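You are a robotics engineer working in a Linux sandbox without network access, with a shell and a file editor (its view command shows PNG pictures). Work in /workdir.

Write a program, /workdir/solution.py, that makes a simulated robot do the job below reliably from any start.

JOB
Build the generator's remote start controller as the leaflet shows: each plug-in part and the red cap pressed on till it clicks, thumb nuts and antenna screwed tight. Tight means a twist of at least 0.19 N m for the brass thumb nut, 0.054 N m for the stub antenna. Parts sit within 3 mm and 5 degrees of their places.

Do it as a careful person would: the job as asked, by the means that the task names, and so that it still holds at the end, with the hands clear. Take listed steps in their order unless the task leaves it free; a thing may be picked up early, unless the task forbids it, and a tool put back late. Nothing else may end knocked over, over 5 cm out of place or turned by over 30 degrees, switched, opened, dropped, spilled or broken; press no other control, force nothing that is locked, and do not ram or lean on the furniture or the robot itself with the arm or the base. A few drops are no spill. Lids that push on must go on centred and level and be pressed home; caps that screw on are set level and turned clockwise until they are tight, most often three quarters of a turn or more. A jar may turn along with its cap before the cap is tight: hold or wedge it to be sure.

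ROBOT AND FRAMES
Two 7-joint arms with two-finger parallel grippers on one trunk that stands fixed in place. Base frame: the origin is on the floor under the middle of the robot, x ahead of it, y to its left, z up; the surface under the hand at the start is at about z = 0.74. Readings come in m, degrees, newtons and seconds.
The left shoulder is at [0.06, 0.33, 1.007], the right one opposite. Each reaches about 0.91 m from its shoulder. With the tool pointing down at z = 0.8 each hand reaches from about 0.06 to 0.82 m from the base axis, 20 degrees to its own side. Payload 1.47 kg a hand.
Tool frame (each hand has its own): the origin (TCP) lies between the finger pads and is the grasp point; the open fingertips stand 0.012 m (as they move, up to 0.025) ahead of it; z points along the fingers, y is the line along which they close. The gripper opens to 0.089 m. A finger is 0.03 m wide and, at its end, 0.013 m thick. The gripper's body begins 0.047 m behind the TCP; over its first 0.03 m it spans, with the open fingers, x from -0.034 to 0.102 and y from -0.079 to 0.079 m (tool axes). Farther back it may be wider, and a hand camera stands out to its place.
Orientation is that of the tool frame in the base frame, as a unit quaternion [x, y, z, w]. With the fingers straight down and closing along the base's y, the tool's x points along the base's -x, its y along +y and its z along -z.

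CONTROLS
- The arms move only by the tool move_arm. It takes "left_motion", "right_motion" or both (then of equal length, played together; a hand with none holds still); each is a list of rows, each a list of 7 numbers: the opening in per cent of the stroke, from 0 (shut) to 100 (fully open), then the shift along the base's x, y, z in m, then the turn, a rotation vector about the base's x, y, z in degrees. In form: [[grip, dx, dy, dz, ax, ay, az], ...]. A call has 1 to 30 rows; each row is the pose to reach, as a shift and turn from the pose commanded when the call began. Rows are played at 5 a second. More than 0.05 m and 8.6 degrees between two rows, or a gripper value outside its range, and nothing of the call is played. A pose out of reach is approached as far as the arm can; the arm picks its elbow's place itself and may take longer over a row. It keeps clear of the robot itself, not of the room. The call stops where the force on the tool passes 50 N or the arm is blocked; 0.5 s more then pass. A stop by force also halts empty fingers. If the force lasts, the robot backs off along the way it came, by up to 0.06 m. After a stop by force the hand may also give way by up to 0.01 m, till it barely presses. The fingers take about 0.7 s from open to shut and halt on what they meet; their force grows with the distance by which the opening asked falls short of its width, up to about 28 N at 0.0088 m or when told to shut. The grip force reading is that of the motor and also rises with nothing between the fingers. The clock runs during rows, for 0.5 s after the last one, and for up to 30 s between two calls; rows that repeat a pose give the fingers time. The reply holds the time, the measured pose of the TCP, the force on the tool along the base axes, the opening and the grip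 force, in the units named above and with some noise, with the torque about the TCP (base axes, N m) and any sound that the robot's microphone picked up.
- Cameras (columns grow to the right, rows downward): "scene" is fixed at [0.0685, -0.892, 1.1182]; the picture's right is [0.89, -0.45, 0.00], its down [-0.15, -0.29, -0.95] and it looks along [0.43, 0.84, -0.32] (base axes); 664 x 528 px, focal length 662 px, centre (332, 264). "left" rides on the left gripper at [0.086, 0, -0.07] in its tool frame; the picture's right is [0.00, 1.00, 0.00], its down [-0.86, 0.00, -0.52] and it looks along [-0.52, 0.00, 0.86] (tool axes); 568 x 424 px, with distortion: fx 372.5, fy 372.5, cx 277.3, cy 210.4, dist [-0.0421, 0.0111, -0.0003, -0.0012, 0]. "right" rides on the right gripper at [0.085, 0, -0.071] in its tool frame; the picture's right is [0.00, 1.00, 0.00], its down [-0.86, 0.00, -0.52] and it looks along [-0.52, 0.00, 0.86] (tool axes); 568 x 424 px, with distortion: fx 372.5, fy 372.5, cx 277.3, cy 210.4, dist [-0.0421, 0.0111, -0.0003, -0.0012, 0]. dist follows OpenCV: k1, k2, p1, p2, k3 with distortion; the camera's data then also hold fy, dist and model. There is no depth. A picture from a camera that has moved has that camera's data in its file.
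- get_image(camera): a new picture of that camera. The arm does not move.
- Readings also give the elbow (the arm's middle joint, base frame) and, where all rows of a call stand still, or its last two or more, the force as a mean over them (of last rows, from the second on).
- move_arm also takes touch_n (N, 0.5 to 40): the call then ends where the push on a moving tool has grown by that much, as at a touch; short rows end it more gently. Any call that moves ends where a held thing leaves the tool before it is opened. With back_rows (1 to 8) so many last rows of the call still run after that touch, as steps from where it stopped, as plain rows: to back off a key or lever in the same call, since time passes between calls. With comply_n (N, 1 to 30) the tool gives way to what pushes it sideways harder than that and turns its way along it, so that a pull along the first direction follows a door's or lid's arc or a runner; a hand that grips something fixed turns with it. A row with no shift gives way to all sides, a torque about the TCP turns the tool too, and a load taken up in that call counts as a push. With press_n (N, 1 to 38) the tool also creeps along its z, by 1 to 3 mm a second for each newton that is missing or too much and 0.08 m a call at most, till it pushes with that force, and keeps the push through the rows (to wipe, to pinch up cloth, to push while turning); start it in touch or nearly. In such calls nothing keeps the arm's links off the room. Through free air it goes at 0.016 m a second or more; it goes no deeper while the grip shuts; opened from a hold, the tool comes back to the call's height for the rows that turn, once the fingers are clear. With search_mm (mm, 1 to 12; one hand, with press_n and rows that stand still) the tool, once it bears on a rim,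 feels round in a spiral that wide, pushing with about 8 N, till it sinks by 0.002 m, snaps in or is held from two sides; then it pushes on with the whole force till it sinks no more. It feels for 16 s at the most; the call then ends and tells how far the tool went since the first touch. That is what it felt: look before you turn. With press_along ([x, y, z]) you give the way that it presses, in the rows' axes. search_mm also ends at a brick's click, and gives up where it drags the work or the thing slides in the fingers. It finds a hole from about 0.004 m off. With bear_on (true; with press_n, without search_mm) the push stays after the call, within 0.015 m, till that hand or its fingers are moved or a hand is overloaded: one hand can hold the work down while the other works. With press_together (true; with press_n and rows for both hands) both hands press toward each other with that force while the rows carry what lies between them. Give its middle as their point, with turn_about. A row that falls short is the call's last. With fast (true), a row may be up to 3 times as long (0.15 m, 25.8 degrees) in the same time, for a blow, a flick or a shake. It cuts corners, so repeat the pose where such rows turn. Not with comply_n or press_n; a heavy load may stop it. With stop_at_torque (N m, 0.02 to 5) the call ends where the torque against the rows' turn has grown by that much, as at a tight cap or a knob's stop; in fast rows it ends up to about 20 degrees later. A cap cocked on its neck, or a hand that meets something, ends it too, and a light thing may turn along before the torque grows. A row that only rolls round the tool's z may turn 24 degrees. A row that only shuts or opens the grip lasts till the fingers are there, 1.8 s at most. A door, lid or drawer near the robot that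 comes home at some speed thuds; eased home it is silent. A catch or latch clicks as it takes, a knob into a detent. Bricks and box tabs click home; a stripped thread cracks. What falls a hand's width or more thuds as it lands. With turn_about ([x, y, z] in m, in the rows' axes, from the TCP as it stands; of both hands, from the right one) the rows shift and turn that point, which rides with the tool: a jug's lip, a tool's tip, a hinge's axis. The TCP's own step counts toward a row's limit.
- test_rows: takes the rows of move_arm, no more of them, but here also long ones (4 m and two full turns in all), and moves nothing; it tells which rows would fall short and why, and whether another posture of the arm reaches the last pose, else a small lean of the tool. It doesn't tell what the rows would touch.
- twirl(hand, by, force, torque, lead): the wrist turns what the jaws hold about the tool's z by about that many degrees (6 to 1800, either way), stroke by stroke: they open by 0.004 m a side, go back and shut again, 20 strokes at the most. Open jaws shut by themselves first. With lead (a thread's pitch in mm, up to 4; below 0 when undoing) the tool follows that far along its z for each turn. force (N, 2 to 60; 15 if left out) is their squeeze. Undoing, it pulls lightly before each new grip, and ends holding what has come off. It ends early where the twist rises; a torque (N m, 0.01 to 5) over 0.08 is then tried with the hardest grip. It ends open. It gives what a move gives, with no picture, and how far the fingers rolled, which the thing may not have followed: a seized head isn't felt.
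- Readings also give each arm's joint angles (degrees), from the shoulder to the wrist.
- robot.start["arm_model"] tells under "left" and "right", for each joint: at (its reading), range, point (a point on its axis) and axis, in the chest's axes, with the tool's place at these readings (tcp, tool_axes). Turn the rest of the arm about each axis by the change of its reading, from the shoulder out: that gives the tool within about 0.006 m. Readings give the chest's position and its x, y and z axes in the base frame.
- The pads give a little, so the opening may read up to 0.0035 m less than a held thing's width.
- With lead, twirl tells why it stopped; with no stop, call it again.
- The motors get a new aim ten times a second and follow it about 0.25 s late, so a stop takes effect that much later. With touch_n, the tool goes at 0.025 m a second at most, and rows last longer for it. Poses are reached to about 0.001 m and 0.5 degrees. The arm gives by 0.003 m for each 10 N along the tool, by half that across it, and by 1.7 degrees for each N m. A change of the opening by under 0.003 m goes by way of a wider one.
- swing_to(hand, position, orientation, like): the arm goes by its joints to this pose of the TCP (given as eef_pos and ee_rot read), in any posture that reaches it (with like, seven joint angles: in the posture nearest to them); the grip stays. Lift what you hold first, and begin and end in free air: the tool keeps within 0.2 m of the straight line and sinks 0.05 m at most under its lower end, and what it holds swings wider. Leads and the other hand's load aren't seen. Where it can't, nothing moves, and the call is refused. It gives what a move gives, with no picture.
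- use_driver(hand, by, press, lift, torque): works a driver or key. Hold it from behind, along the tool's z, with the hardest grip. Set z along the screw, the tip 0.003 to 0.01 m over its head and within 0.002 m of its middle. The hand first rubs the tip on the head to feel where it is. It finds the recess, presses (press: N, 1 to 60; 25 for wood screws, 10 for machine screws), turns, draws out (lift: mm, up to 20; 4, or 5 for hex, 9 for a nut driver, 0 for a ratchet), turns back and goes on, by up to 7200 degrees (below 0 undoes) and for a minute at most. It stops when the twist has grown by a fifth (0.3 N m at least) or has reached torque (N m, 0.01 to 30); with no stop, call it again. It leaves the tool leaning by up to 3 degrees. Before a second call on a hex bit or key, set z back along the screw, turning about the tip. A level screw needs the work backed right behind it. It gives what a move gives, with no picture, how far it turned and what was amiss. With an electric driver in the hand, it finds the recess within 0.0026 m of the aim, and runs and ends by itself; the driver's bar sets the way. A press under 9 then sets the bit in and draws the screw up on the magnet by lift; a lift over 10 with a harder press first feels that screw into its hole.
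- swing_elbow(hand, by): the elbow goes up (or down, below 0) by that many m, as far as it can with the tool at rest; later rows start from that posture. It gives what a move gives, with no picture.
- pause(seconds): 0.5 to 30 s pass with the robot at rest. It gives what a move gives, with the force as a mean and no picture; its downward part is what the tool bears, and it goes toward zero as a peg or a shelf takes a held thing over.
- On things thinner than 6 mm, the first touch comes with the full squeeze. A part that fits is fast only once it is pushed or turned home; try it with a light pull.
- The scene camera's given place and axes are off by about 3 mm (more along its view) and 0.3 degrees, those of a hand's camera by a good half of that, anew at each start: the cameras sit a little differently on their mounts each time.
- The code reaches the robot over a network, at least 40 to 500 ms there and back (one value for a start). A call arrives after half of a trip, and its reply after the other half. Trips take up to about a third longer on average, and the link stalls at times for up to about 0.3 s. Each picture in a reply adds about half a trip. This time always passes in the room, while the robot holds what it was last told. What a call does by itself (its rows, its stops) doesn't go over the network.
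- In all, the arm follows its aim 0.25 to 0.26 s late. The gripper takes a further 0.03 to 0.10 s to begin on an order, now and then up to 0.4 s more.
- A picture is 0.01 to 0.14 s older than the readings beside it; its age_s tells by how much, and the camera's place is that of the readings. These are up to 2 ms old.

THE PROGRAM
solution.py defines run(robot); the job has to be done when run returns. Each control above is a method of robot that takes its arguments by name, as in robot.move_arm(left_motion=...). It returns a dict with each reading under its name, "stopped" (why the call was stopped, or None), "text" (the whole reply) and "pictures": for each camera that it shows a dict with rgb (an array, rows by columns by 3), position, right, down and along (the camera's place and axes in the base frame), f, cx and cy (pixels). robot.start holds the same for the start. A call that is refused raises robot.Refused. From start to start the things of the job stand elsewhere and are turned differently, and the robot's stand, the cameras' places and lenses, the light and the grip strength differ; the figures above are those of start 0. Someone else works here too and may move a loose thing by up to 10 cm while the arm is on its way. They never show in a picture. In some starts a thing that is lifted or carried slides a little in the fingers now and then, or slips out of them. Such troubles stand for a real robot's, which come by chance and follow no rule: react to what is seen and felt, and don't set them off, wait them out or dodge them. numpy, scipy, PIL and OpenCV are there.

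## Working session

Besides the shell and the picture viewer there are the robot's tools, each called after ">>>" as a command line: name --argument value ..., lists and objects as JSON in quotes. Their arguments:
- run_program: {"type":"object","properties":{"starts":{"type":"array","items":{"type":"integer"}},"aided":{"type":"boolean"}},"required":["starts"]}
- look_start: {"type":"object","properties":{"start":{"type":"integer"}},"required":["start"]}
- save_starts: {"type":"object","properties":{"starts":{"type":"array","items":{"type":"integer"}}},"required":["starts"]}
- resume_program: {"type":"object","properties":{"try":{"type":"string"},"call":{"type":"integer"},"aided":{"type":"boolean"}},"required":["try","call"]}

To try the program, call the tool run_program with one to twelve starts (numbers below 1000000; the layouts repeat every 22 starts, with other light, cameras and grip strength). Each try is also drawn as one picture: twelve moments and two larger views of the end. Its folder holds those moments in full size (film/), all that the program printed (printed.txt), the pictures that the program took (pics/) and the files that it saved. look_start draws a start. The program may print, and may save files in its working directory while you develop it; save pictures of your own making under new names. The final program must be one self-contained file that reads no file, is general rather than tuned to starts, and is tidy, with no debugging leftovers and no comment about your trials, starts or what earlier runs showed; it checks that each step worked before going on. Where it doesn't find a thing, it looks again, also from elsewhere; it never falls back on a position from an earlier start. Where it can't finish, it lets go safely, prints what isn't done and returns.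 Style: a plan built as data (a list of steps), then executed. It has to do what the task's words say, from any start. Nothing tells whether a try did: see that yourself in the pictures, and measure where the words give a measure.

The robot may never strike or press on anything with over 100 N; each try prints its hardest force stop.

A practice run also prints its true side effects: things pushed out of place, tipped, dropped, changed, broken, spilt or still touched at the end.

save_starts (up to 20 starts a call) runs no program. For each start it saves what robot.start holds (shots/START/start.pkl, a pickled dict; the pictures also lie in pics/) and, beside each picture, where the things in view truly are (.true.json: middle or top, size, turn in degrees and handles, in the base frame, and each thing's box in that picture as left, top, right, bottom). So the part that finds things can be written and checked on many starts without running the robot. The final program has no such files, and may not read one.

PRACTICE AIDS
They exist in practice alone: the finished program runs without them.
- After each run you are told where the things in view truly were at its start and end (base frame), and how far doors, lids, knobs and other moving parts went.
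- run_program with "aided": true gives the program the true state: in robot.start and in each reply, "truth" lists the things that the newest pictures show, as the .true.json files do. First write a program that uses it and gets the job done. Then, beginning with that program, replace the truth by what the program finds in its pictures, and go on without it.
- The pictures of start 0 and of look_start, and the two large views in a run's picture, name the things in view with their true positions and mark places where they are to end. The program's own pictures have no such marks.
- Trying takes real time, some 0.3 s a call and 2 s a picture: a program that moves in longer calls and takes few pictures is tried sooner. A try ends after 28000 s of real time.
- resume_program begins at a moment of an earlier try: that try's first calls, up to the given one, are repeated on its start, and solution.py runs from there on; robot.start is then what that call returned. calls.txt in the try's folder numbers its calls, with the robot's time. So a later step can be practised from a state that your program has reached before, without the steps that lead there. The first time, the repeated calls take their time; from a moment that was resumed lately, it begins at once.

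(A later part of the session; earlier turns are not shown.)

```bash
cd /workdir; cat src/h_arm.py src/k_station.py
```

```text
# ---------------------------------------------------------------- an arm

STROKE = 88.9 * MM


class Trouble(Exception):
    """Something did not go as planned."""


class Refusal(Trouble):
    """The robot would not carry out a call."""


class Arm:
    """One arm with its gripper and camera."""

    def __init__(self, robot, name):
        start = robot.start
        self.robot, self.name, self.side = robot, name, 1 if name == 'left' else -1
        self.kinematics = Kinematics(start['arm_model'][name], pose(np.array(start['chest axes']).T, start['chest position']))
        self.camera = Camera()
        self.read(start)
        self.first_view = self.view(start)
        self.mount = inv(self.tool) @ self.first_view.stated
        self.opening = self.gap
        self.load = self.hold = self.source = self.grasp = None
        self.clicked, self.tried = False, []

    def read(self, reply):
        def value(key):
            return np.array(reply[f'{self.name}_{key}'], float)
        self.tool = pose(Rotation.from_quat(value('ee_rot')).as_matrix(), value('eef_pos'))
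        self.joints, self.gap = value('joint angles'), float(value('finger_gap'))
        self.force, self.torque = value('contact_force'), value('torque')
        self.stopped, self.text = reply['stopped'], reply['text']

    def call(self, control, **arguments):
        try:
            reply = getattr(self.robot, control)(**arguments)
        except self.robot.Refused as refusal:
            raise Refusal(f'{control} was refused: {refusal}') from None
        self.clicked |= bool(re.search('heard:.*(snap|click)', reply['text']))
        if control != 'get_image':
            self.read(reply)
        return reply

    def play(self, steps, openings=None, **options):
        """Plays steps (shifts and turns from where the tool stands) as the rows of one call."""
        steps = np.asarray(steps, float)
        grips = np.clip(100 * np.broadcast_to(self.opening if openings is None else openings, len(steps)) / STROKE, 0, 100)
        rows = np.c_[grips, steps[:, :3], np.degrees(steps[:, 3:])].tolist()
        self.call('move_arm', **{f'{self.name}_motion': rows}, **{key: value for key, value in options.items() if value})

    def move(self, target, speed=0.2, rest=0, **options):
        """Moves the tool straight to a pose, and stays there for `rest` rows."""
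        while True:
            step = step_between(self.tool, target)
            count = max(1, math.ceil(np.linalg.norm(step[:3]) / (0.2 * speed)), math.ceil(math.degrees(np.linalg.norm(step[3:])) / 8))
            shares = np.minimum(np.arange(1, count + rest + 1) / count, 1)
            self.play(shares[:30, None] * step, **options)
            if len(shares) <= 30 or self.stopped:
                return

    def settle(self, target, speed=0.1, **options):
        """Moves to a pose, and corrects what the arm misses it by."""
        for _ in range(3):
            self.move(target, speed, **options)
            if self.stopped or np.linalg.norm(self.force) > 6 or distance(self.tool, target) < 0.7 * MM and angle_between(self.tool, target) < 0.4:
                return

    def feel_to(self, target):
        """Moves slowly to a pose; tells whether it got there before it met something."""
        self.move(target, speed=0.025, touch_n=5)
        return not self.stopped or distance(self.tool, target) < 2.5 * MM

    def press(self, force, yaws=(0,) * 5, **options):
        """Pushes the tool straight down with a force while it turns by some angles, then lets the arm relax where it has got to."""
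        self.play(spins(yaws), press_n=force, press_along=[0, 0, -1], **options)
        with contextlib.suppress(Refusal):
            self.swing(self.tool, self.joints)

    def twirl(self, degrees, torque, **options):
        """Turns what is between the fingers clockwise; tells by how many degrees, and whether the twist rose to the torque."""
        self.call('twirl', hand=self.name, by=int(degrees), force=15, torque=torque, **options)
        rolled = re.search(r'rolled: *(-?[\d.]+)', self.text)
        return float(rolled[1]) if rolled else 0.0, 'rose to the torque' in self.text

    def move_by(self, offset, **options):
        self.move(shift(*offset) @ self.tool, **options)

    def set_opening(self, opening):
        self.opening = opening
        self.play(np.zeros((1, 6)))

    def swing(self, target, joints):
        self.call('swing_to', hand=self.name, position=target[:3, 3].tolist(),
                  orientation=Rotation.from_matrix(target[:3, :3]).as_quat().tolist(), like=joints.tolist())

    def view(self, reply):
        gripper = fingers_shape(round(self.gap / MM)).solids + knuckles(self.gap / MM)
        return View(reply['pictures'][self.name], self.camera, Hull([(solid, self.tool) for solid in gripper]))

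    def picture(self):
        reply = self.call('get_image', camera=self.name)
        self.tool = View(reply['pictures'][self.name], self.camera).stated @ inv(self.mount)
        return self.view(reply)

    def looking(self, point, reach, elevation, azimuth):
        """The tool's pose at which the camera looks at a point from `reach` away."""
        along = heading(azimuth) * math.cos(math.radians(elevation)) - Z * math.sin(math.radians(elevation))
        right = heading(azimuth + 90)
        return pose(np.array([right, np.cross(along, right), along]).T, point - reach * along) @ inv(self.mount)

    def spine(self, joints):
        """Points around the forearm and the wrist in each posture."""
        _, points, _ = self.kinematics.forward(joints)
        shares = np.linspace(0, 1, 9)[:, None]
        spine = np.concatenate([points[:, None, a] * (1 - shares) + points[:, None, b] * shares for a, b in ((3, 4), (4, 6))], 1)
        return (spine[:, :, None] + 0.05 * np.array([X, -X, Y, -Y, -Z])).reshape(len(joints), -1, 3)

    def room(self, terrain, joints):
        """The clearance of the arm, the gripper and its load in each posture."""
        tools = self.kinematics.forward(joints)[0]
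        parts = [self.spine(joints), apply(tools, gripper_outline(round(self.gap / MM)))]
        if self.load:
            parts.append(apply(tools @ self.hold, self.load.shape.outside[::3]))
        return terrain.room(np.concatenate(parts, 1))

    def ease(self, terrain, tools):
        """How well the arm reaches each pose and the space above it (0 at best; minus infinity: not at all)."""
        joints, reached = self.kinematics.inverse(tools)
        above, lifted = self.kinematics.inverse(shift(z=0.06) @ tools, joints, rounds=10)
        low, high = self.kinematics.limits.T
        margin = np.min([np.minimum(q - low, high - q)[:, 1:].min(1) for q in (joints, above)], 0)
        spine = self.spine(joints)
        clear = (terrain.room(spine) > 8 * MM) & (np.min(self.side * spine[..., 1], 1) > -0.3) & (self.side * tools[:, 1, 3] > -0.3)
        return np.where(reached & lifted & clear, np.minimum(margin - 25, 0) / 25, -np.inf)

# ---------------------------------------------------------------- getting about

class Station:
    """The robot's two arms and what it knows of the table."""
    RISES = (0, 0.03, 0.06, 0.1, 0.15, 0.21)
    SWING_ROOM = 13 * MM

    def __init__(self, robot):
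        self.arms = self.left, self.right = [Arm(robot, name) for name in ('left', 'right')]
        self.table = 0.74
        self.things, self.given_up = [], []
        self.mapped = None, None

    def lying(self, *without):
        """The things that no hand holds."""
        return [thing for thing in self.things if thing not in without and all(thing is not arm.load for arm in self.arms)]

    def terrain(self, *without):
        things = self.lying(*without)
        state = [self.table] + [(thing.name, thing.T.tobytes()) for thing in things]
        if state != self.mapped[0]:
            self.mapped = state, Terrain(self.table, things)
        return self.mapped[1]

    def ladder(self, arm, T, joints):
        """The poses straight above one that the arm reaches: each with its rise and posture."""
        poses = np.array([shift(z=rise) @ T for rise in self.RISES])
        postures, reached = arm.kinematics.inverse(poses, joints, rounds=15)
        return [rung for rung, ok in zip(zip(self.RISES, poses, postures), reached) if ok] or [(0, T, joints)]

    def route(self, arm, target, joints):
        """The lowest two poses, over the tool and over the target, between which the arm swings clear."""
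        pairs = itertools.product(self.ladder(arm, arm.tool, arm.joints), self.ladder(arm, target, joints))
        for start, end in sorted(pairs, key=lambda pair: pair[0][0] + pair[1][0]):
            count = 4 + int(np.abs(end[2] - start[2]).max() / 3)
            if arm.room(self.terrain(), np.linspace(start[2], end[2], count)).min() >= self.SWING_ROOM:
                return start, end
        return None

    def approach(self, arm, target, last):
        """Brings the tool to a pose in a posture from which it can go on to the `last` pose."""
        joints = arm.kinematics.inverse(last[None])[0]
        self.travel(arm, target, arm.kinematics.inverse(target[None], joints, rounds=15)[0][0])

    def travel(self, arm, target, joints):
        """Brings the tool to a pose in free air, over whatever is in the way."""
        self.park(self.right if arm is self.left else self.left)
        route = self.route(arm, target, joints)
        if not route:
            self.park(arm)
        self.swing(arm, target, route or self.route(arm, target, joints))

    def swing(self, arm, target, route):
        if not route:
            raise Trouble('there is no clear way')
        (rise, above, _), (drop, over, posture) = route
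        if rise:
            arm.move(above)
        try:
            arm.swing(over, posture)
        except Refusal:
            self.creep(arm, posture)
        if drop and not arm.stopped:
            arm.move(target)
        if arm.stopped or distance(arm.tool, target) > 5 * MM:
            raise Trouble(f'the {arm.name} arm did not get where it was sent')

    def creep(self, arm, posture):
        """Follows the way of a swing with plain moves."""
        count = 2 + int(np.abs(posture - arm.joints).max() / 25)
        for T in arm.kinematics.forward(np.linspace(arm.joints, posture, count)[1:])[0]:
            arm.move(T)
            if arm.stopped:
                return

    def park(self, arm):
        """Takes an arm up and to its own side."""
        rest = pose(rot(Z, -20 * arm.side) @ rot(Y, 180), (0.3, 0.45 * arm.side, self.table + 0.3))
        if distance(arm.tool, rest) > 0.02:
            self.swing(arm, rest, self.route(arm, rest, arm.kinematics.inverse(rest[None])[0][0]))

    def look_from(self, arm, poses):
        """A picture from the first of the tool's poses that is clear and within reach."""
        poses = np.array(poses)
        postures, reached = arm.kinematics.inverse(poses)
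        usable = np.flatnonzero(reached & (arm.room(self.terrain(), postures) >= self.SWING_ROOM))
        if not len(usable):
            return None
        self.travel(arm, poses[usable[0]], postures[usable[0]])
        arm.play(np.zeros((1, 6)))
        return arm.picture()

    def look_at(self, arm, point, reach, elevation, azimuth):
        """A picture of a point, from as near the given direction as can be."""
        changes = itertools.product((0, -10, 10, -20, 20), (0, -15, 15, -30, 30, -50, 50), (0, 0.04, 0.08))
        changes = sorted(changes, key=lambda c: abs(c[0]) + abs(c[1]) / 2 + 300 * c[2])
        return self.look_from(arm, [arm.looking(point, reach + far, min(elevation + up, 85), azimuth + aside) for up, aside, far in changes])
```

```bash
cd /workdir; cat src/j_grips.py src/m_hands.py
```

```text
# ---------------------------------------------------------------- ways to hold things

PAD_HALF, PAD_LENGTH = 15 * MM, 36 * MM
STEEPEST = 63
FIRM = 0.45
FINE = (1, 2, 3, 5)


def tool_axes(closing, lean):
    """The tool's orientation with the fingers closing along a level line, leaning about it from straight down."""
    return rot(closing, lean) @ np.array([np.cross(closing, -Z), closing, -Z]).T


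def square_ways(thing, most_lean=180):
    """Pairs of the thing's pose and a tool orientation in that frame at which the pads lie flat on it."""
    kind, T = thing.kind, thing.T
    if not kind.round:
        leans = [lean for lean in range(-180, 180, 5) if abs(lean) <= most_lean]
        return [(T, tool_axes(heading(yaw), lean)) for yaw in range(0, 360, 90) for lean in leans]
    T = T @ turn(Z, math.degrees(math.atan2(T[2, 1], T[2, 0])))
    leans = [lean for lean in range(-180, 180, 10) if abs(lean) <= most_lean]
    return [(twin, tool_axes(side * Y, lean)) for twin in T @ kind.symmetries[:12] for side in SIDES for lean in leans]


def rough_ways(thing):
    """The same for pinching it from any side, just to get it out of where it lies."""
    return [(thing.T, thing.T[:3, :3].T @ tool_axes(heading(yaw), lean)) for yaw in range(0, 360, 10) for lean in range(-45, 46, 15)]


@functools.cache
def finger_sweep(width_mm, slack_mm):
    """Points on the fingers as they close from `slack_mm` beside a thing onto it; the first eight are their tips' corners."""
    inner, outer = width_mm / 2 + 0.5, width_mm / 2 + slack_mm + 12.5
    points = [(x, y, 0) for x in (-15, 15) for y in (inner, outer)]
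    points += [(x, y, 0) for x in np.linspace(-10, 10, 5) for y in (inner, (inner + outer) / 2, outer)]
    points += [(x, y, -z) for x in (-15, 15) for y in (inner, outer) for z in (4, 8, 13, 19, 26, 33)]
    points += [(x, y, -z) for x in (-15, 15) for y in np.linspace(inner, outer, 4)[1:3] for z in (0, 8, 19)]
    return np.array([(x, side * y, z) for x, y, z in points for side in SIDES]) * MM + fingertip(width_mm * MM) * Z


def hold_on(points, tips):
    """How well a pad covers the points that it presses on, for each place of its tip."""
    x, _, z = np.moveaxis(points[::1 + len(points) // 50] - tips[:, None], 2, 0)
    inside = np.minimum(PAD_HALF - np.abs(x), np.minimum(-z, z + PAD_LENGTH))
    return np.minimum(inside.max(1) / (8 * MM), 1) + np.minimum(np.mean(inside > 0, 1), 0.7)


def grips_on(kind, ways, terrain):
    """Grips that reach down on a thing as far as the terrain lets them, or less far."""
    asides = np.array([0] if kind.large else [-9, -4.5, 0, 4.5, 9] if kind.round else range(-18, 19, 3)) * MM
    backs = np.array([0, 1.5, 3, 5, 7, 9, 11, 14, 18]) * MM
    rows = []
    for way, (T, R) in enumerate(ways):
        up, local = T[2, :3] @ R, kind.handle_points @ R
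        low, high = local[:, 1].min(), local[:, 1].max()
        width = round((high - low) / MM)
        if -up[2] < math.cos(math.radians(STEEPEST)) or abs(up[1]) > 0.7 or width > 75:
            continue
        sides = [local[np.abs(local[:, 1] - y) < MM] for y in (low, high)]
        middle = (sides[0].mean(0) + sides[1].mean(0)) / 2
        down, ahead = unit(-up * (1, 0, 1)), fingertip(width * MM) * Z
        tips = [middle[0], (low + high) / 2, middle[2]] + asides[:, None] * np.cross(Y, down)
        fingers = (finger_sweep(width, 1.5) + (tips - ahead)[:, None]) @ R.T
        placed = apply(T, fingers)
        drops = np.minimum((placed[..., 2] - terrain.height(placed, 1)).min(1) - 0.8 * MM,
                           (fingers[..., 2].min(1) - kind.floor) / max(T[2, 2], 0.01))
        tips = (tips[:, None] + (drops[:, None] - backs)[..., None] * down).reshape(-1, 3)
        holds = np.minimum(*(hold_on(side, tips) for side in sides))
        skew = np.linalg.norm((sides[0].mean(0) - sides[1].mean(0))[::2]) / (high - low)
        firmness = holds - skew - np.abs(tips[:, 0] - middle[0]) / (60 * MM) - kind.large * width / 120
        rows += [(T, pose(R, R @ (tips[k] - ahead)), width, firmness[k], way) for k in np.flatnonzero(holds > 0.3)]
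    if not rows:
        return None
    return SimpleNamespace(**dict(zip(('starts', 'poses', 'widths', 'firmness', 'ways'), map(np.array, zip(*rows)))))


def rate_tools(arm, terrain, tools, widths, ways, slack_mm, tilt_cost):
    """How good each pose of the tool is, by tilt, room, reach and earlier failures (minus infinity: not possible)."""
    merit = -tilt_cost * (1 - tilt_of(tools) / 180) * 2
    room = np.where(tilt_of(tools) > 180 - STEEPEST, 5 * MM, 0)
    for stage, width in itertools.product(range(3), np.unique(widths)):
        chosen = np.flatnonzero((widths == width) & (room > 0.9 * MM))
        if len(chosen) and stage < 2:
            points = finger_sweep(width, slack_mm)[:None if stage else 8]
            room[chosen] = terrain.room(apply(tools[chosen], points), 3, FINE)
        elif len(chosen):
            room[chosen] = np.minimum(room[chosen], terrain.room(apply(tools[chosen], palm_outline(width)), 1, (3, 8)) * 0.63)
    merit = np.where(room > 0.9 * MM, merit + np.sqrt(np.maximum(room, 0) / (5 * MM)), -np.inf)
    chosen = np.flatnonzero(np.isfinite(merit))
    if arm and len(chosen):
        chosen = chosen[np.argsort(-np.linalg.norm(apply(tools[chosen], -0.2 * Z) - arm.kinematics.shoulder, axis=1))]
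        _, farthest, way = np.unique(ways[chosen], return_index=True, return_inverse=True)
        merit[chosen] += arm.ease(terrain, tools[chosen[farthest]])[way]
        for tool in arm.tried:
            merit -= 0.4 * ((distance(tools, tool) < 15 * MM) & (angle_between(tools, tool) < 13))
    return merit


def rate_taking(arm, terrain, grips, chosen):
    """The merits of the chosen grips where the thing lies, firmness included."""
    tools = grips.starts[chosen] @ grips.poses[chosen]
    return grips.firmness[chosen] + rate_tools(arm, terrain, tools, grips.widths[chosen], grips.ways[chosen], 1.5, 0.5)


def rate_at(arm, terrain, grips, chosen, places, tilt_cost):
    """The merits of the chosen grips with the thing at each of some places (grips x places)."""
    g, p = (index.ravel() for index in np.meshgrid(chosen, np.arange(len(places)), indexing='ij'))
    ways = grips.ways[g] * len(places) + p
    return rate_tools(arm, terrain, places[p] @ grips.poses[g], grips.widths[g], ways, 2, tilt_cost).reshape(len(chosen), len(places))


def best_of(grips, chosen, merits, count):
    """The places in `chosen` of the best grips, two of each way at the most."""
    order, taken = np.argsort(-merits)[:np.isfinite(merits).sum()], collections.Counter()
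    kept = []
    for k in order:
        taken[grips.ways[chosen[k]]] += 1
        if taken[grips.ways[chosen[k]]] <= 2 and len(kept) < count:
            kept.append(k)
    return np.array(kept, int)


def planned_grip(arm, terrain, grips, k, goal, merit):
    """A grip to carry out, with the fingers as far open as the room beside the thing allows."""
    tool, width = grips.starts[k] @ grips.poses[k], grips.widths[k]
    rooms = {slack: terrain.room(apply(tool, finger_sweep(width, slack)), 20, FINE) for slack in (6, 4.5, 3, 2.2, 1.5)}
    slack = max(rooms, key=lambda slack: min(slack * MM, 1.3 * rooms[slack]))
    return SimpleNamespace(arm=arm, start=grips.starts[k], pose=grips.poses[k], width=width * MM, slack=slack * MM,
                           goal=goal, merit=merit, firmness=grips.firmness[k])


def direct_grip(arms, terrain, thing, goals, most_lean):
    """The best grip for taking a thing from where it lies to one of the goals, or None."""
    grips, options = grips_on(thing.kind, square_ways(thing, most_lean), terrain), []
    for arm in arms if grips else ():
        taking = rate_taking(arm, terrain, grips, slice(None))
        if thing.kind is ANTENNA:
            taking[np.linalg.norm(grips.poses[:, :2, 3], axis=1) > MM] = -np.inf
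        chosen = np.argsort(-taking)[:min(np.isfinite(taking).sum(), 6000 // len(goals))]
        if len(chosen):
            merits = taking[chosen, None] + rate_at(arm, terrain, grips, chosen, goals, 1.5)
            k, goal = np.unravel_index(merits.argmax(), merits.shape)
            if np.isfinite(merits.max()):
                options.append(planned_grip(arm, terrain, grips, chosen[k], goals[goal], merits.max()))
    return max(options, key=lambda grip: grip.merit, default=None)


def laid_down(kind, T):
    """A thing in T's orientation, lying on the plane z = 0 with its middle over the origin."""
    T = pose(T[:3, :3])
    return shift(*-apply(T, kind.shape.middle)[:2], -apply(T, kind.shape.corners)[:, 2].min()) @ T


@functools.cache
def bare_floor():
    return Terrain(0.0, [])


@functools.cache
def stages_of(kind):
    """The ways to leave a kind of part lying, each with the grips that take it from there."""
    stages = []
    for rest in kind.rests:
        T, upright = laid_down(kind, rest), tilt_of(rest) < 1
        if kind.footing(-Z) > 3 * MM if upright else 70 < tilt_of(rest) < 110:
            grips = grips_on(kind, square_ways(Thing(kind, T), 0 if upright else 60), bare_floor())
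            tools = SimpleNamespace(poses=grips.starts @ grips.poses, widths=grips.widths, ways=grips.ways)
            stages.append(SimpleNamespace(T=T, upright=upright, grips=grips, tools=tools,
                                          taking=rate_taking(None, bare_floor(), grips, slice(None))))
    return stages


def ways_on(arms, terrain, stage, goals, most_lean):
    """How to go on from a stage: (arm, grips, their worth) for taking the part to a goal, or for standing it up."""
    grips, options = stage.grips, []
    leans, usable = 180 - tilt_of(grips.poses), np.isfinite(stage.taking) & (grips.firmness > FIRM)
    for arm in arms:
        chosen = np.flatnonzero(usable & (leans < most_lean + 1))
        if len(goals) and len(chosen):
            chosen = chosen[best_of(grips, chosen, stage.taking[chosen], 24) if len(goals) > 2 else slice(None)]
            options.append((arm, chosen, grips.firmness[chosen] + rate_at(arm, terrain, grips, chosen, goals, 1.5).max(1) + 1))
        if not stage.upright:
            chosen = np.flatnonzero(usable)
            options.append((arm, chosen, grips.firmness[chosen] - 0.02 * np.abs(leans[chosen] - 40) - 1.5))
    best = [best_of(grips, chosen, worth + stage.taking[chosen] - grips.firmness[chosen], 10) for _, chosen, worth in options]
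    return [(arm, chosen[k], worth[k]) for (arm, chosen, worth), k in zip(options, best) if len(k)]


def staging_grip(arms, terrain, thing, spots, goals, most_lean, rough=False, gap=0.0):
    """The best grip for laying a part on one of the free spots so that it is better to take from there, or None.

    A rough grip lays it down as it lay; with a gap it is let go that far above the spot."""
    kind, options = thing.kind, []
    grips = grips_on(kind, rough_ways(thing) if rough else square_ways(thing), terrain)
    if not grips:
        return None
    takings = {arm: rate_taking(arm, terrain, grips, slice(None)) for arm in arms}
    yaws = np.array([turn(Z, yaw) for yaw in range(0, 360, 20)])
    for stage in [SimpleNamespace(T=laid_down(kind, thing.T), upright=False)] if rough else stages_of(kind):
        onward = [] if rough else ways_on(arms, terrain, stage, goals, most_lean)

        @functools.cache
        def prospects(spot):
            worths = [np.full(len(yaws), 3.0 if stage.upright and tilt_of(thing.T) > 20 else -2.0)]
            for next_arm, chosen, worth in onward:
                worths.append((worth[:, None] + rate_at(next_arm, terrain, stage.tools, chosen, shift(*spot) @ yaws, 0.5)).max(0))
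            return np.max(worths, 0)

        for (arm, taking), twin in itertools.product(takings.items(), kind.symmetries[:1 if rough else None:12 if kind.round else 1]):
            usable, laid = np.flatnonzero(np.isfinite(taking)), shift(z=gap) @ stage.T @ twin
            first = usable[best_of(grips, usable, taking[usable] + rate_at(None, bare_floor(), grips, usable, laid[None], 0.5)[:, 0], 10)]
            for spot, worth in spots[arm] if len(first) else ():
                places = shift(*spot) @ yaws @ laid
                merits = taking[first, None] + rate_at(arm, terrain, grips, first, places, 0.5)
                if np.isfinite(merits.max()):
                    merits += prospects(tuple(spot)) + worth - thing.moves * (not stage.upright)
                    k, place = np.unravel_index(merits.argmax(), merits.shape)
                    options.append(planned_grip(arm, terrain, grips, first[k], places[place], merits.max()))
    return max(options, key=lambda grip: grip.merit, default=None)

# ---------------------------------------------------------------- taking things and putting them down

class Hands(Eyes):
    """Picks things up and puts them down."""
    HOVER = 45 * MM

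    def free_spots(self, thing):
        """For each arm, level places with room around them, each with its worth; the last is for both arms."""
        terrain, cover = self.terrain(thing), self.the(COVER)
        points = GRID[::5, ::5].reshape(-1, 3) + self.table * Z
        points = [points[self.on_table(points, 0.075)]]
        if self.the(TRAY):
            points.append(apply(self.the(TRAY).T, MM * np.array([(x, y, TRAY_TOP) for x in (-70, 0, 70) for y in (-39, 39)])))
        if cover and cover.fitted:
            points.append(apply(cover.T, MM * np.array([(x, y, COVER_TOP) for x in (-10, 10) for y in (-50, 50)])))
        points, ring = np.vstack(points), np.array([heading(a) for a in range(0, 360, 30)])
        rises = [terrain.height(points[:, None] + radius * ring, 22).max(1) - points[:, 2] for radius in (0.012, 0.035, 0.06, 0.085)]
        room = -0.3 * sum(rise > 3 * MM for rise in rises) - 0.5 * (rises[1] > 0.5 * MM)
        room[rises[0] > 0.5 * MM] = -np.inf
        outs = {arm: points[:, :2] - arm.kinematics.shoulder[:2] for arm in self.arms}
        reaches = {arm: np.linalg.norm(out, axis=1) for arm, out in outs.items()}
        shared = np.argmax(0.02 * room - np.maximum(*reaches.values()))
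        spots = {}
        for arm, out in outs.items():
            worth = room - 5 * np.maximum(np.abs(reaches[arm] - 0.45) - 0.05, 0) - 0.5 * np.abs(np.arctan2(out[:, 1], out[:, 0]))
            spots[arm] = []
            while len(spots[arm]) < 3 and np.isfinite(worth.max()):
                spots[arm].append((points[worth.argmax()], worth.max()))
                worth[np.linalg.norm(points - points[worth.argmax()], axis=1) < 0.07] = -np.inf
            spots[arm].append((points[shared], room[shared] - 0.3))
        return spots

    def plan_staging(self, thing, goals, most_lean):
        def safety(grip):
            return min(grip.firmness, 1) + min(grip.slack / (3 * MM), 1) if grip else 0

        plan = functools.partial(staging_grip, self.arms, self.terrain(thing), thing, self.free_spots(thing), goals, most_lean)
        grip = plan()
        for gap in (4, 8, 13) if tilt_of(thing.T) > 135 else ():
            if safety(grip) < 1.75:
                grip = max(grip, plan(gap=gap * MM), key=safety)
        if not grip or grip.firmness < FIRM or grip.slack < 2 * MM:
            grip = max(grip, plan(rough=True), key=safety)
        return grip

    def lies_on(self, other, thing):
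        points = apply(thing.T, thing.shape.outside[::2])
        return other.centre[2] > thing.centre[2] + 3 * MM and np.mean(Terrain(0.0, [other]).height(points) > points[:, 2]) > 0.08

    def set_aside(self, thing, goals=(), most_lean=0, depth=2):
        """Lays a part that has been measured on a free spot, or else the part that is in its way."""
        covered = [other for other in self.neighbours(thing, 3 * MM) if self.lies_on(other, thing)]
        grip = None if covered and depth else self.plan_staging(thing, goals, most_lean)
        if grip:
            thing.moves += 1
            self.take(thing, grip)
            self.put_down(grip.arm, grip.goal)
            return
        in_the_way = covered or self.neighbours(thing, 0.025)
        if not (in_the_way and depth):
            raise Trouble(f'the {thing.name} cannot be gripped where it lies')
        self.inspect(in_the_way[0])
        self.set_aside(in_the_way[0], depth=depth - 1)

    def take(self, thing, grip):
        """Closes the fingers on a thing and lifts it."""
        arm, tool = grip.arm, grip.start @ grip.pose
        out = unit(Z - tool[2, 1] * tool[:3, 1])
        rise = apply(thing.T, thing.shape.corners)[:, 2].max() - apply(tool, finger_sweep(round(grip.width / MM), 2))[:, 2].min()
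        near = shift(*min(rise + 4 * MM, 20 * MM) * out) @ tool
        arm.tried += [tool, grip.goal @ grip.pose]
        if abs(arm.opening - grip.width - 2 * grip.slack) > MM:
            arm.set_opening(grip.width + 2 * grip.slack)
        self.approach(arm, shift(z=max(0.025, rise - 0.012)) @ near, tool)
        if not self.still_there(thing, arm.picture()):
            raise Lost(thing)
        arm.settle(near, touch_n=6 if rise > 0.03 else None)
        if not arm.feel_to(tool):
            raise Trouble(f'the fingers met something on their way down to the {thing.name}')
        arm.set_opening(0)
        arm.grasp = arm.gap
        if not -6 * MM < arm.grasp - grip.width < 3 * MM or arm.grasp < 3 * MM:
            arm.set_opening(grip.width + 2 * grip.slack)
            raise Lost(thing) if arm.grasp < 3 * MM else Trouble(f'the fingers did not close on the {thing.name} as they should')
        arm.load, arm.hold, arm.source = thing, inv(grip.pose), grip.start
        arm.hold[:3, 3] += (inv(arm.tool) @ tool)[:3, 3] * (1, 0, 1)
        arm.move_by(self.HOVER * Z, touch_n=15)
        self.check_load(arm)
        if arm.stopped:
            self.release(arm, grip.slack)
            raise Trouble(f'the {thing.name} did not come free')

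    def check_load(self, arm):
        """Makes sure that the fingers still hold their load."""
        thing = arm.load
        thing.T = arm.tool @ arm.hold
        if arm.gap < 3 * MM:
            arm.load = None
            raise Lost(thing)

    def bring(self, arm, goal, above):
        """Carries the load to some height above a pose."""
        self.approach(arm, shift(z=above) @ goal @ inv(arm.hold), goal @ inv(arm.hold))
        self.check_load(arm)

    def put_down(self, arm, goal):
        """Lowers the load till it bears, and lets go."""
        self.bring(arm, goal, 0.035)
        self.measure_hold(arm)
        arm.move(shift(z=-0.005) @ goal @ inv(arm.hold), speed=0.012, touch_n=2)
        self.check_load(arm)
        self.release(arm, 3 * MM)

    def shed(self, arm):
        """Sets a part that has slipped out of its hold on a free spot, with the fingers wide open."""
        spot = self.free_spots(arm.load)[arm][0][0]
        tool = pose(tool_axes(Y, 0), spot + (fingertip(arm.gap) + 2 * MM) * Z)
        self.approach(arm, shift(z=0.06) @ tool, tool)
        arm.move(tool, speed=0.012, touch_n=2)
        self.release(arm, 15 * MM)

    def release(self, arm, slack):
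        """Lets go of the load and lifts the fingers off it."""
        thing = arm.load
        thing.T, arm.load = arm.tool @ arm.hold, None
        arm.set_opening(min(arm.gap + 2 * slack, STROKE))
        self.withdraw(arm)

    def withdraw(self, arm):
        arm.move_by(self.HOVER * Z, speed=0.1)

    def measure_hold(self, arm):
        """Looks where the load sits between the fingers."""
        view, thing = arm.picture(), arm.load
        self.check_load(arm)
        upward = thing.T[:3, :3] @ arm.source[2, :3]
        fit = locate_held(thing.shape, thing.T, Evidence(view, self.lying(), in_hand=True), arm.tool[:3, 1], upward)
        if not thing.kind.large and (abs(arm.gap - arm.grasp) > 4 * MM or fit.odds < -1.2 and fit.support < 0.1):
            self.shed(arm)
            raise Lost(thing)
        # The cover's clear walls tell no more than how far it has slid down.
        thing.T = shift(z=fit.T[2, 3] - thing.T[2, 3]) @ thing.T if thing.kind is COVER else fit.T
        arm.hold = inv(arm.tool) @ thing.T
```

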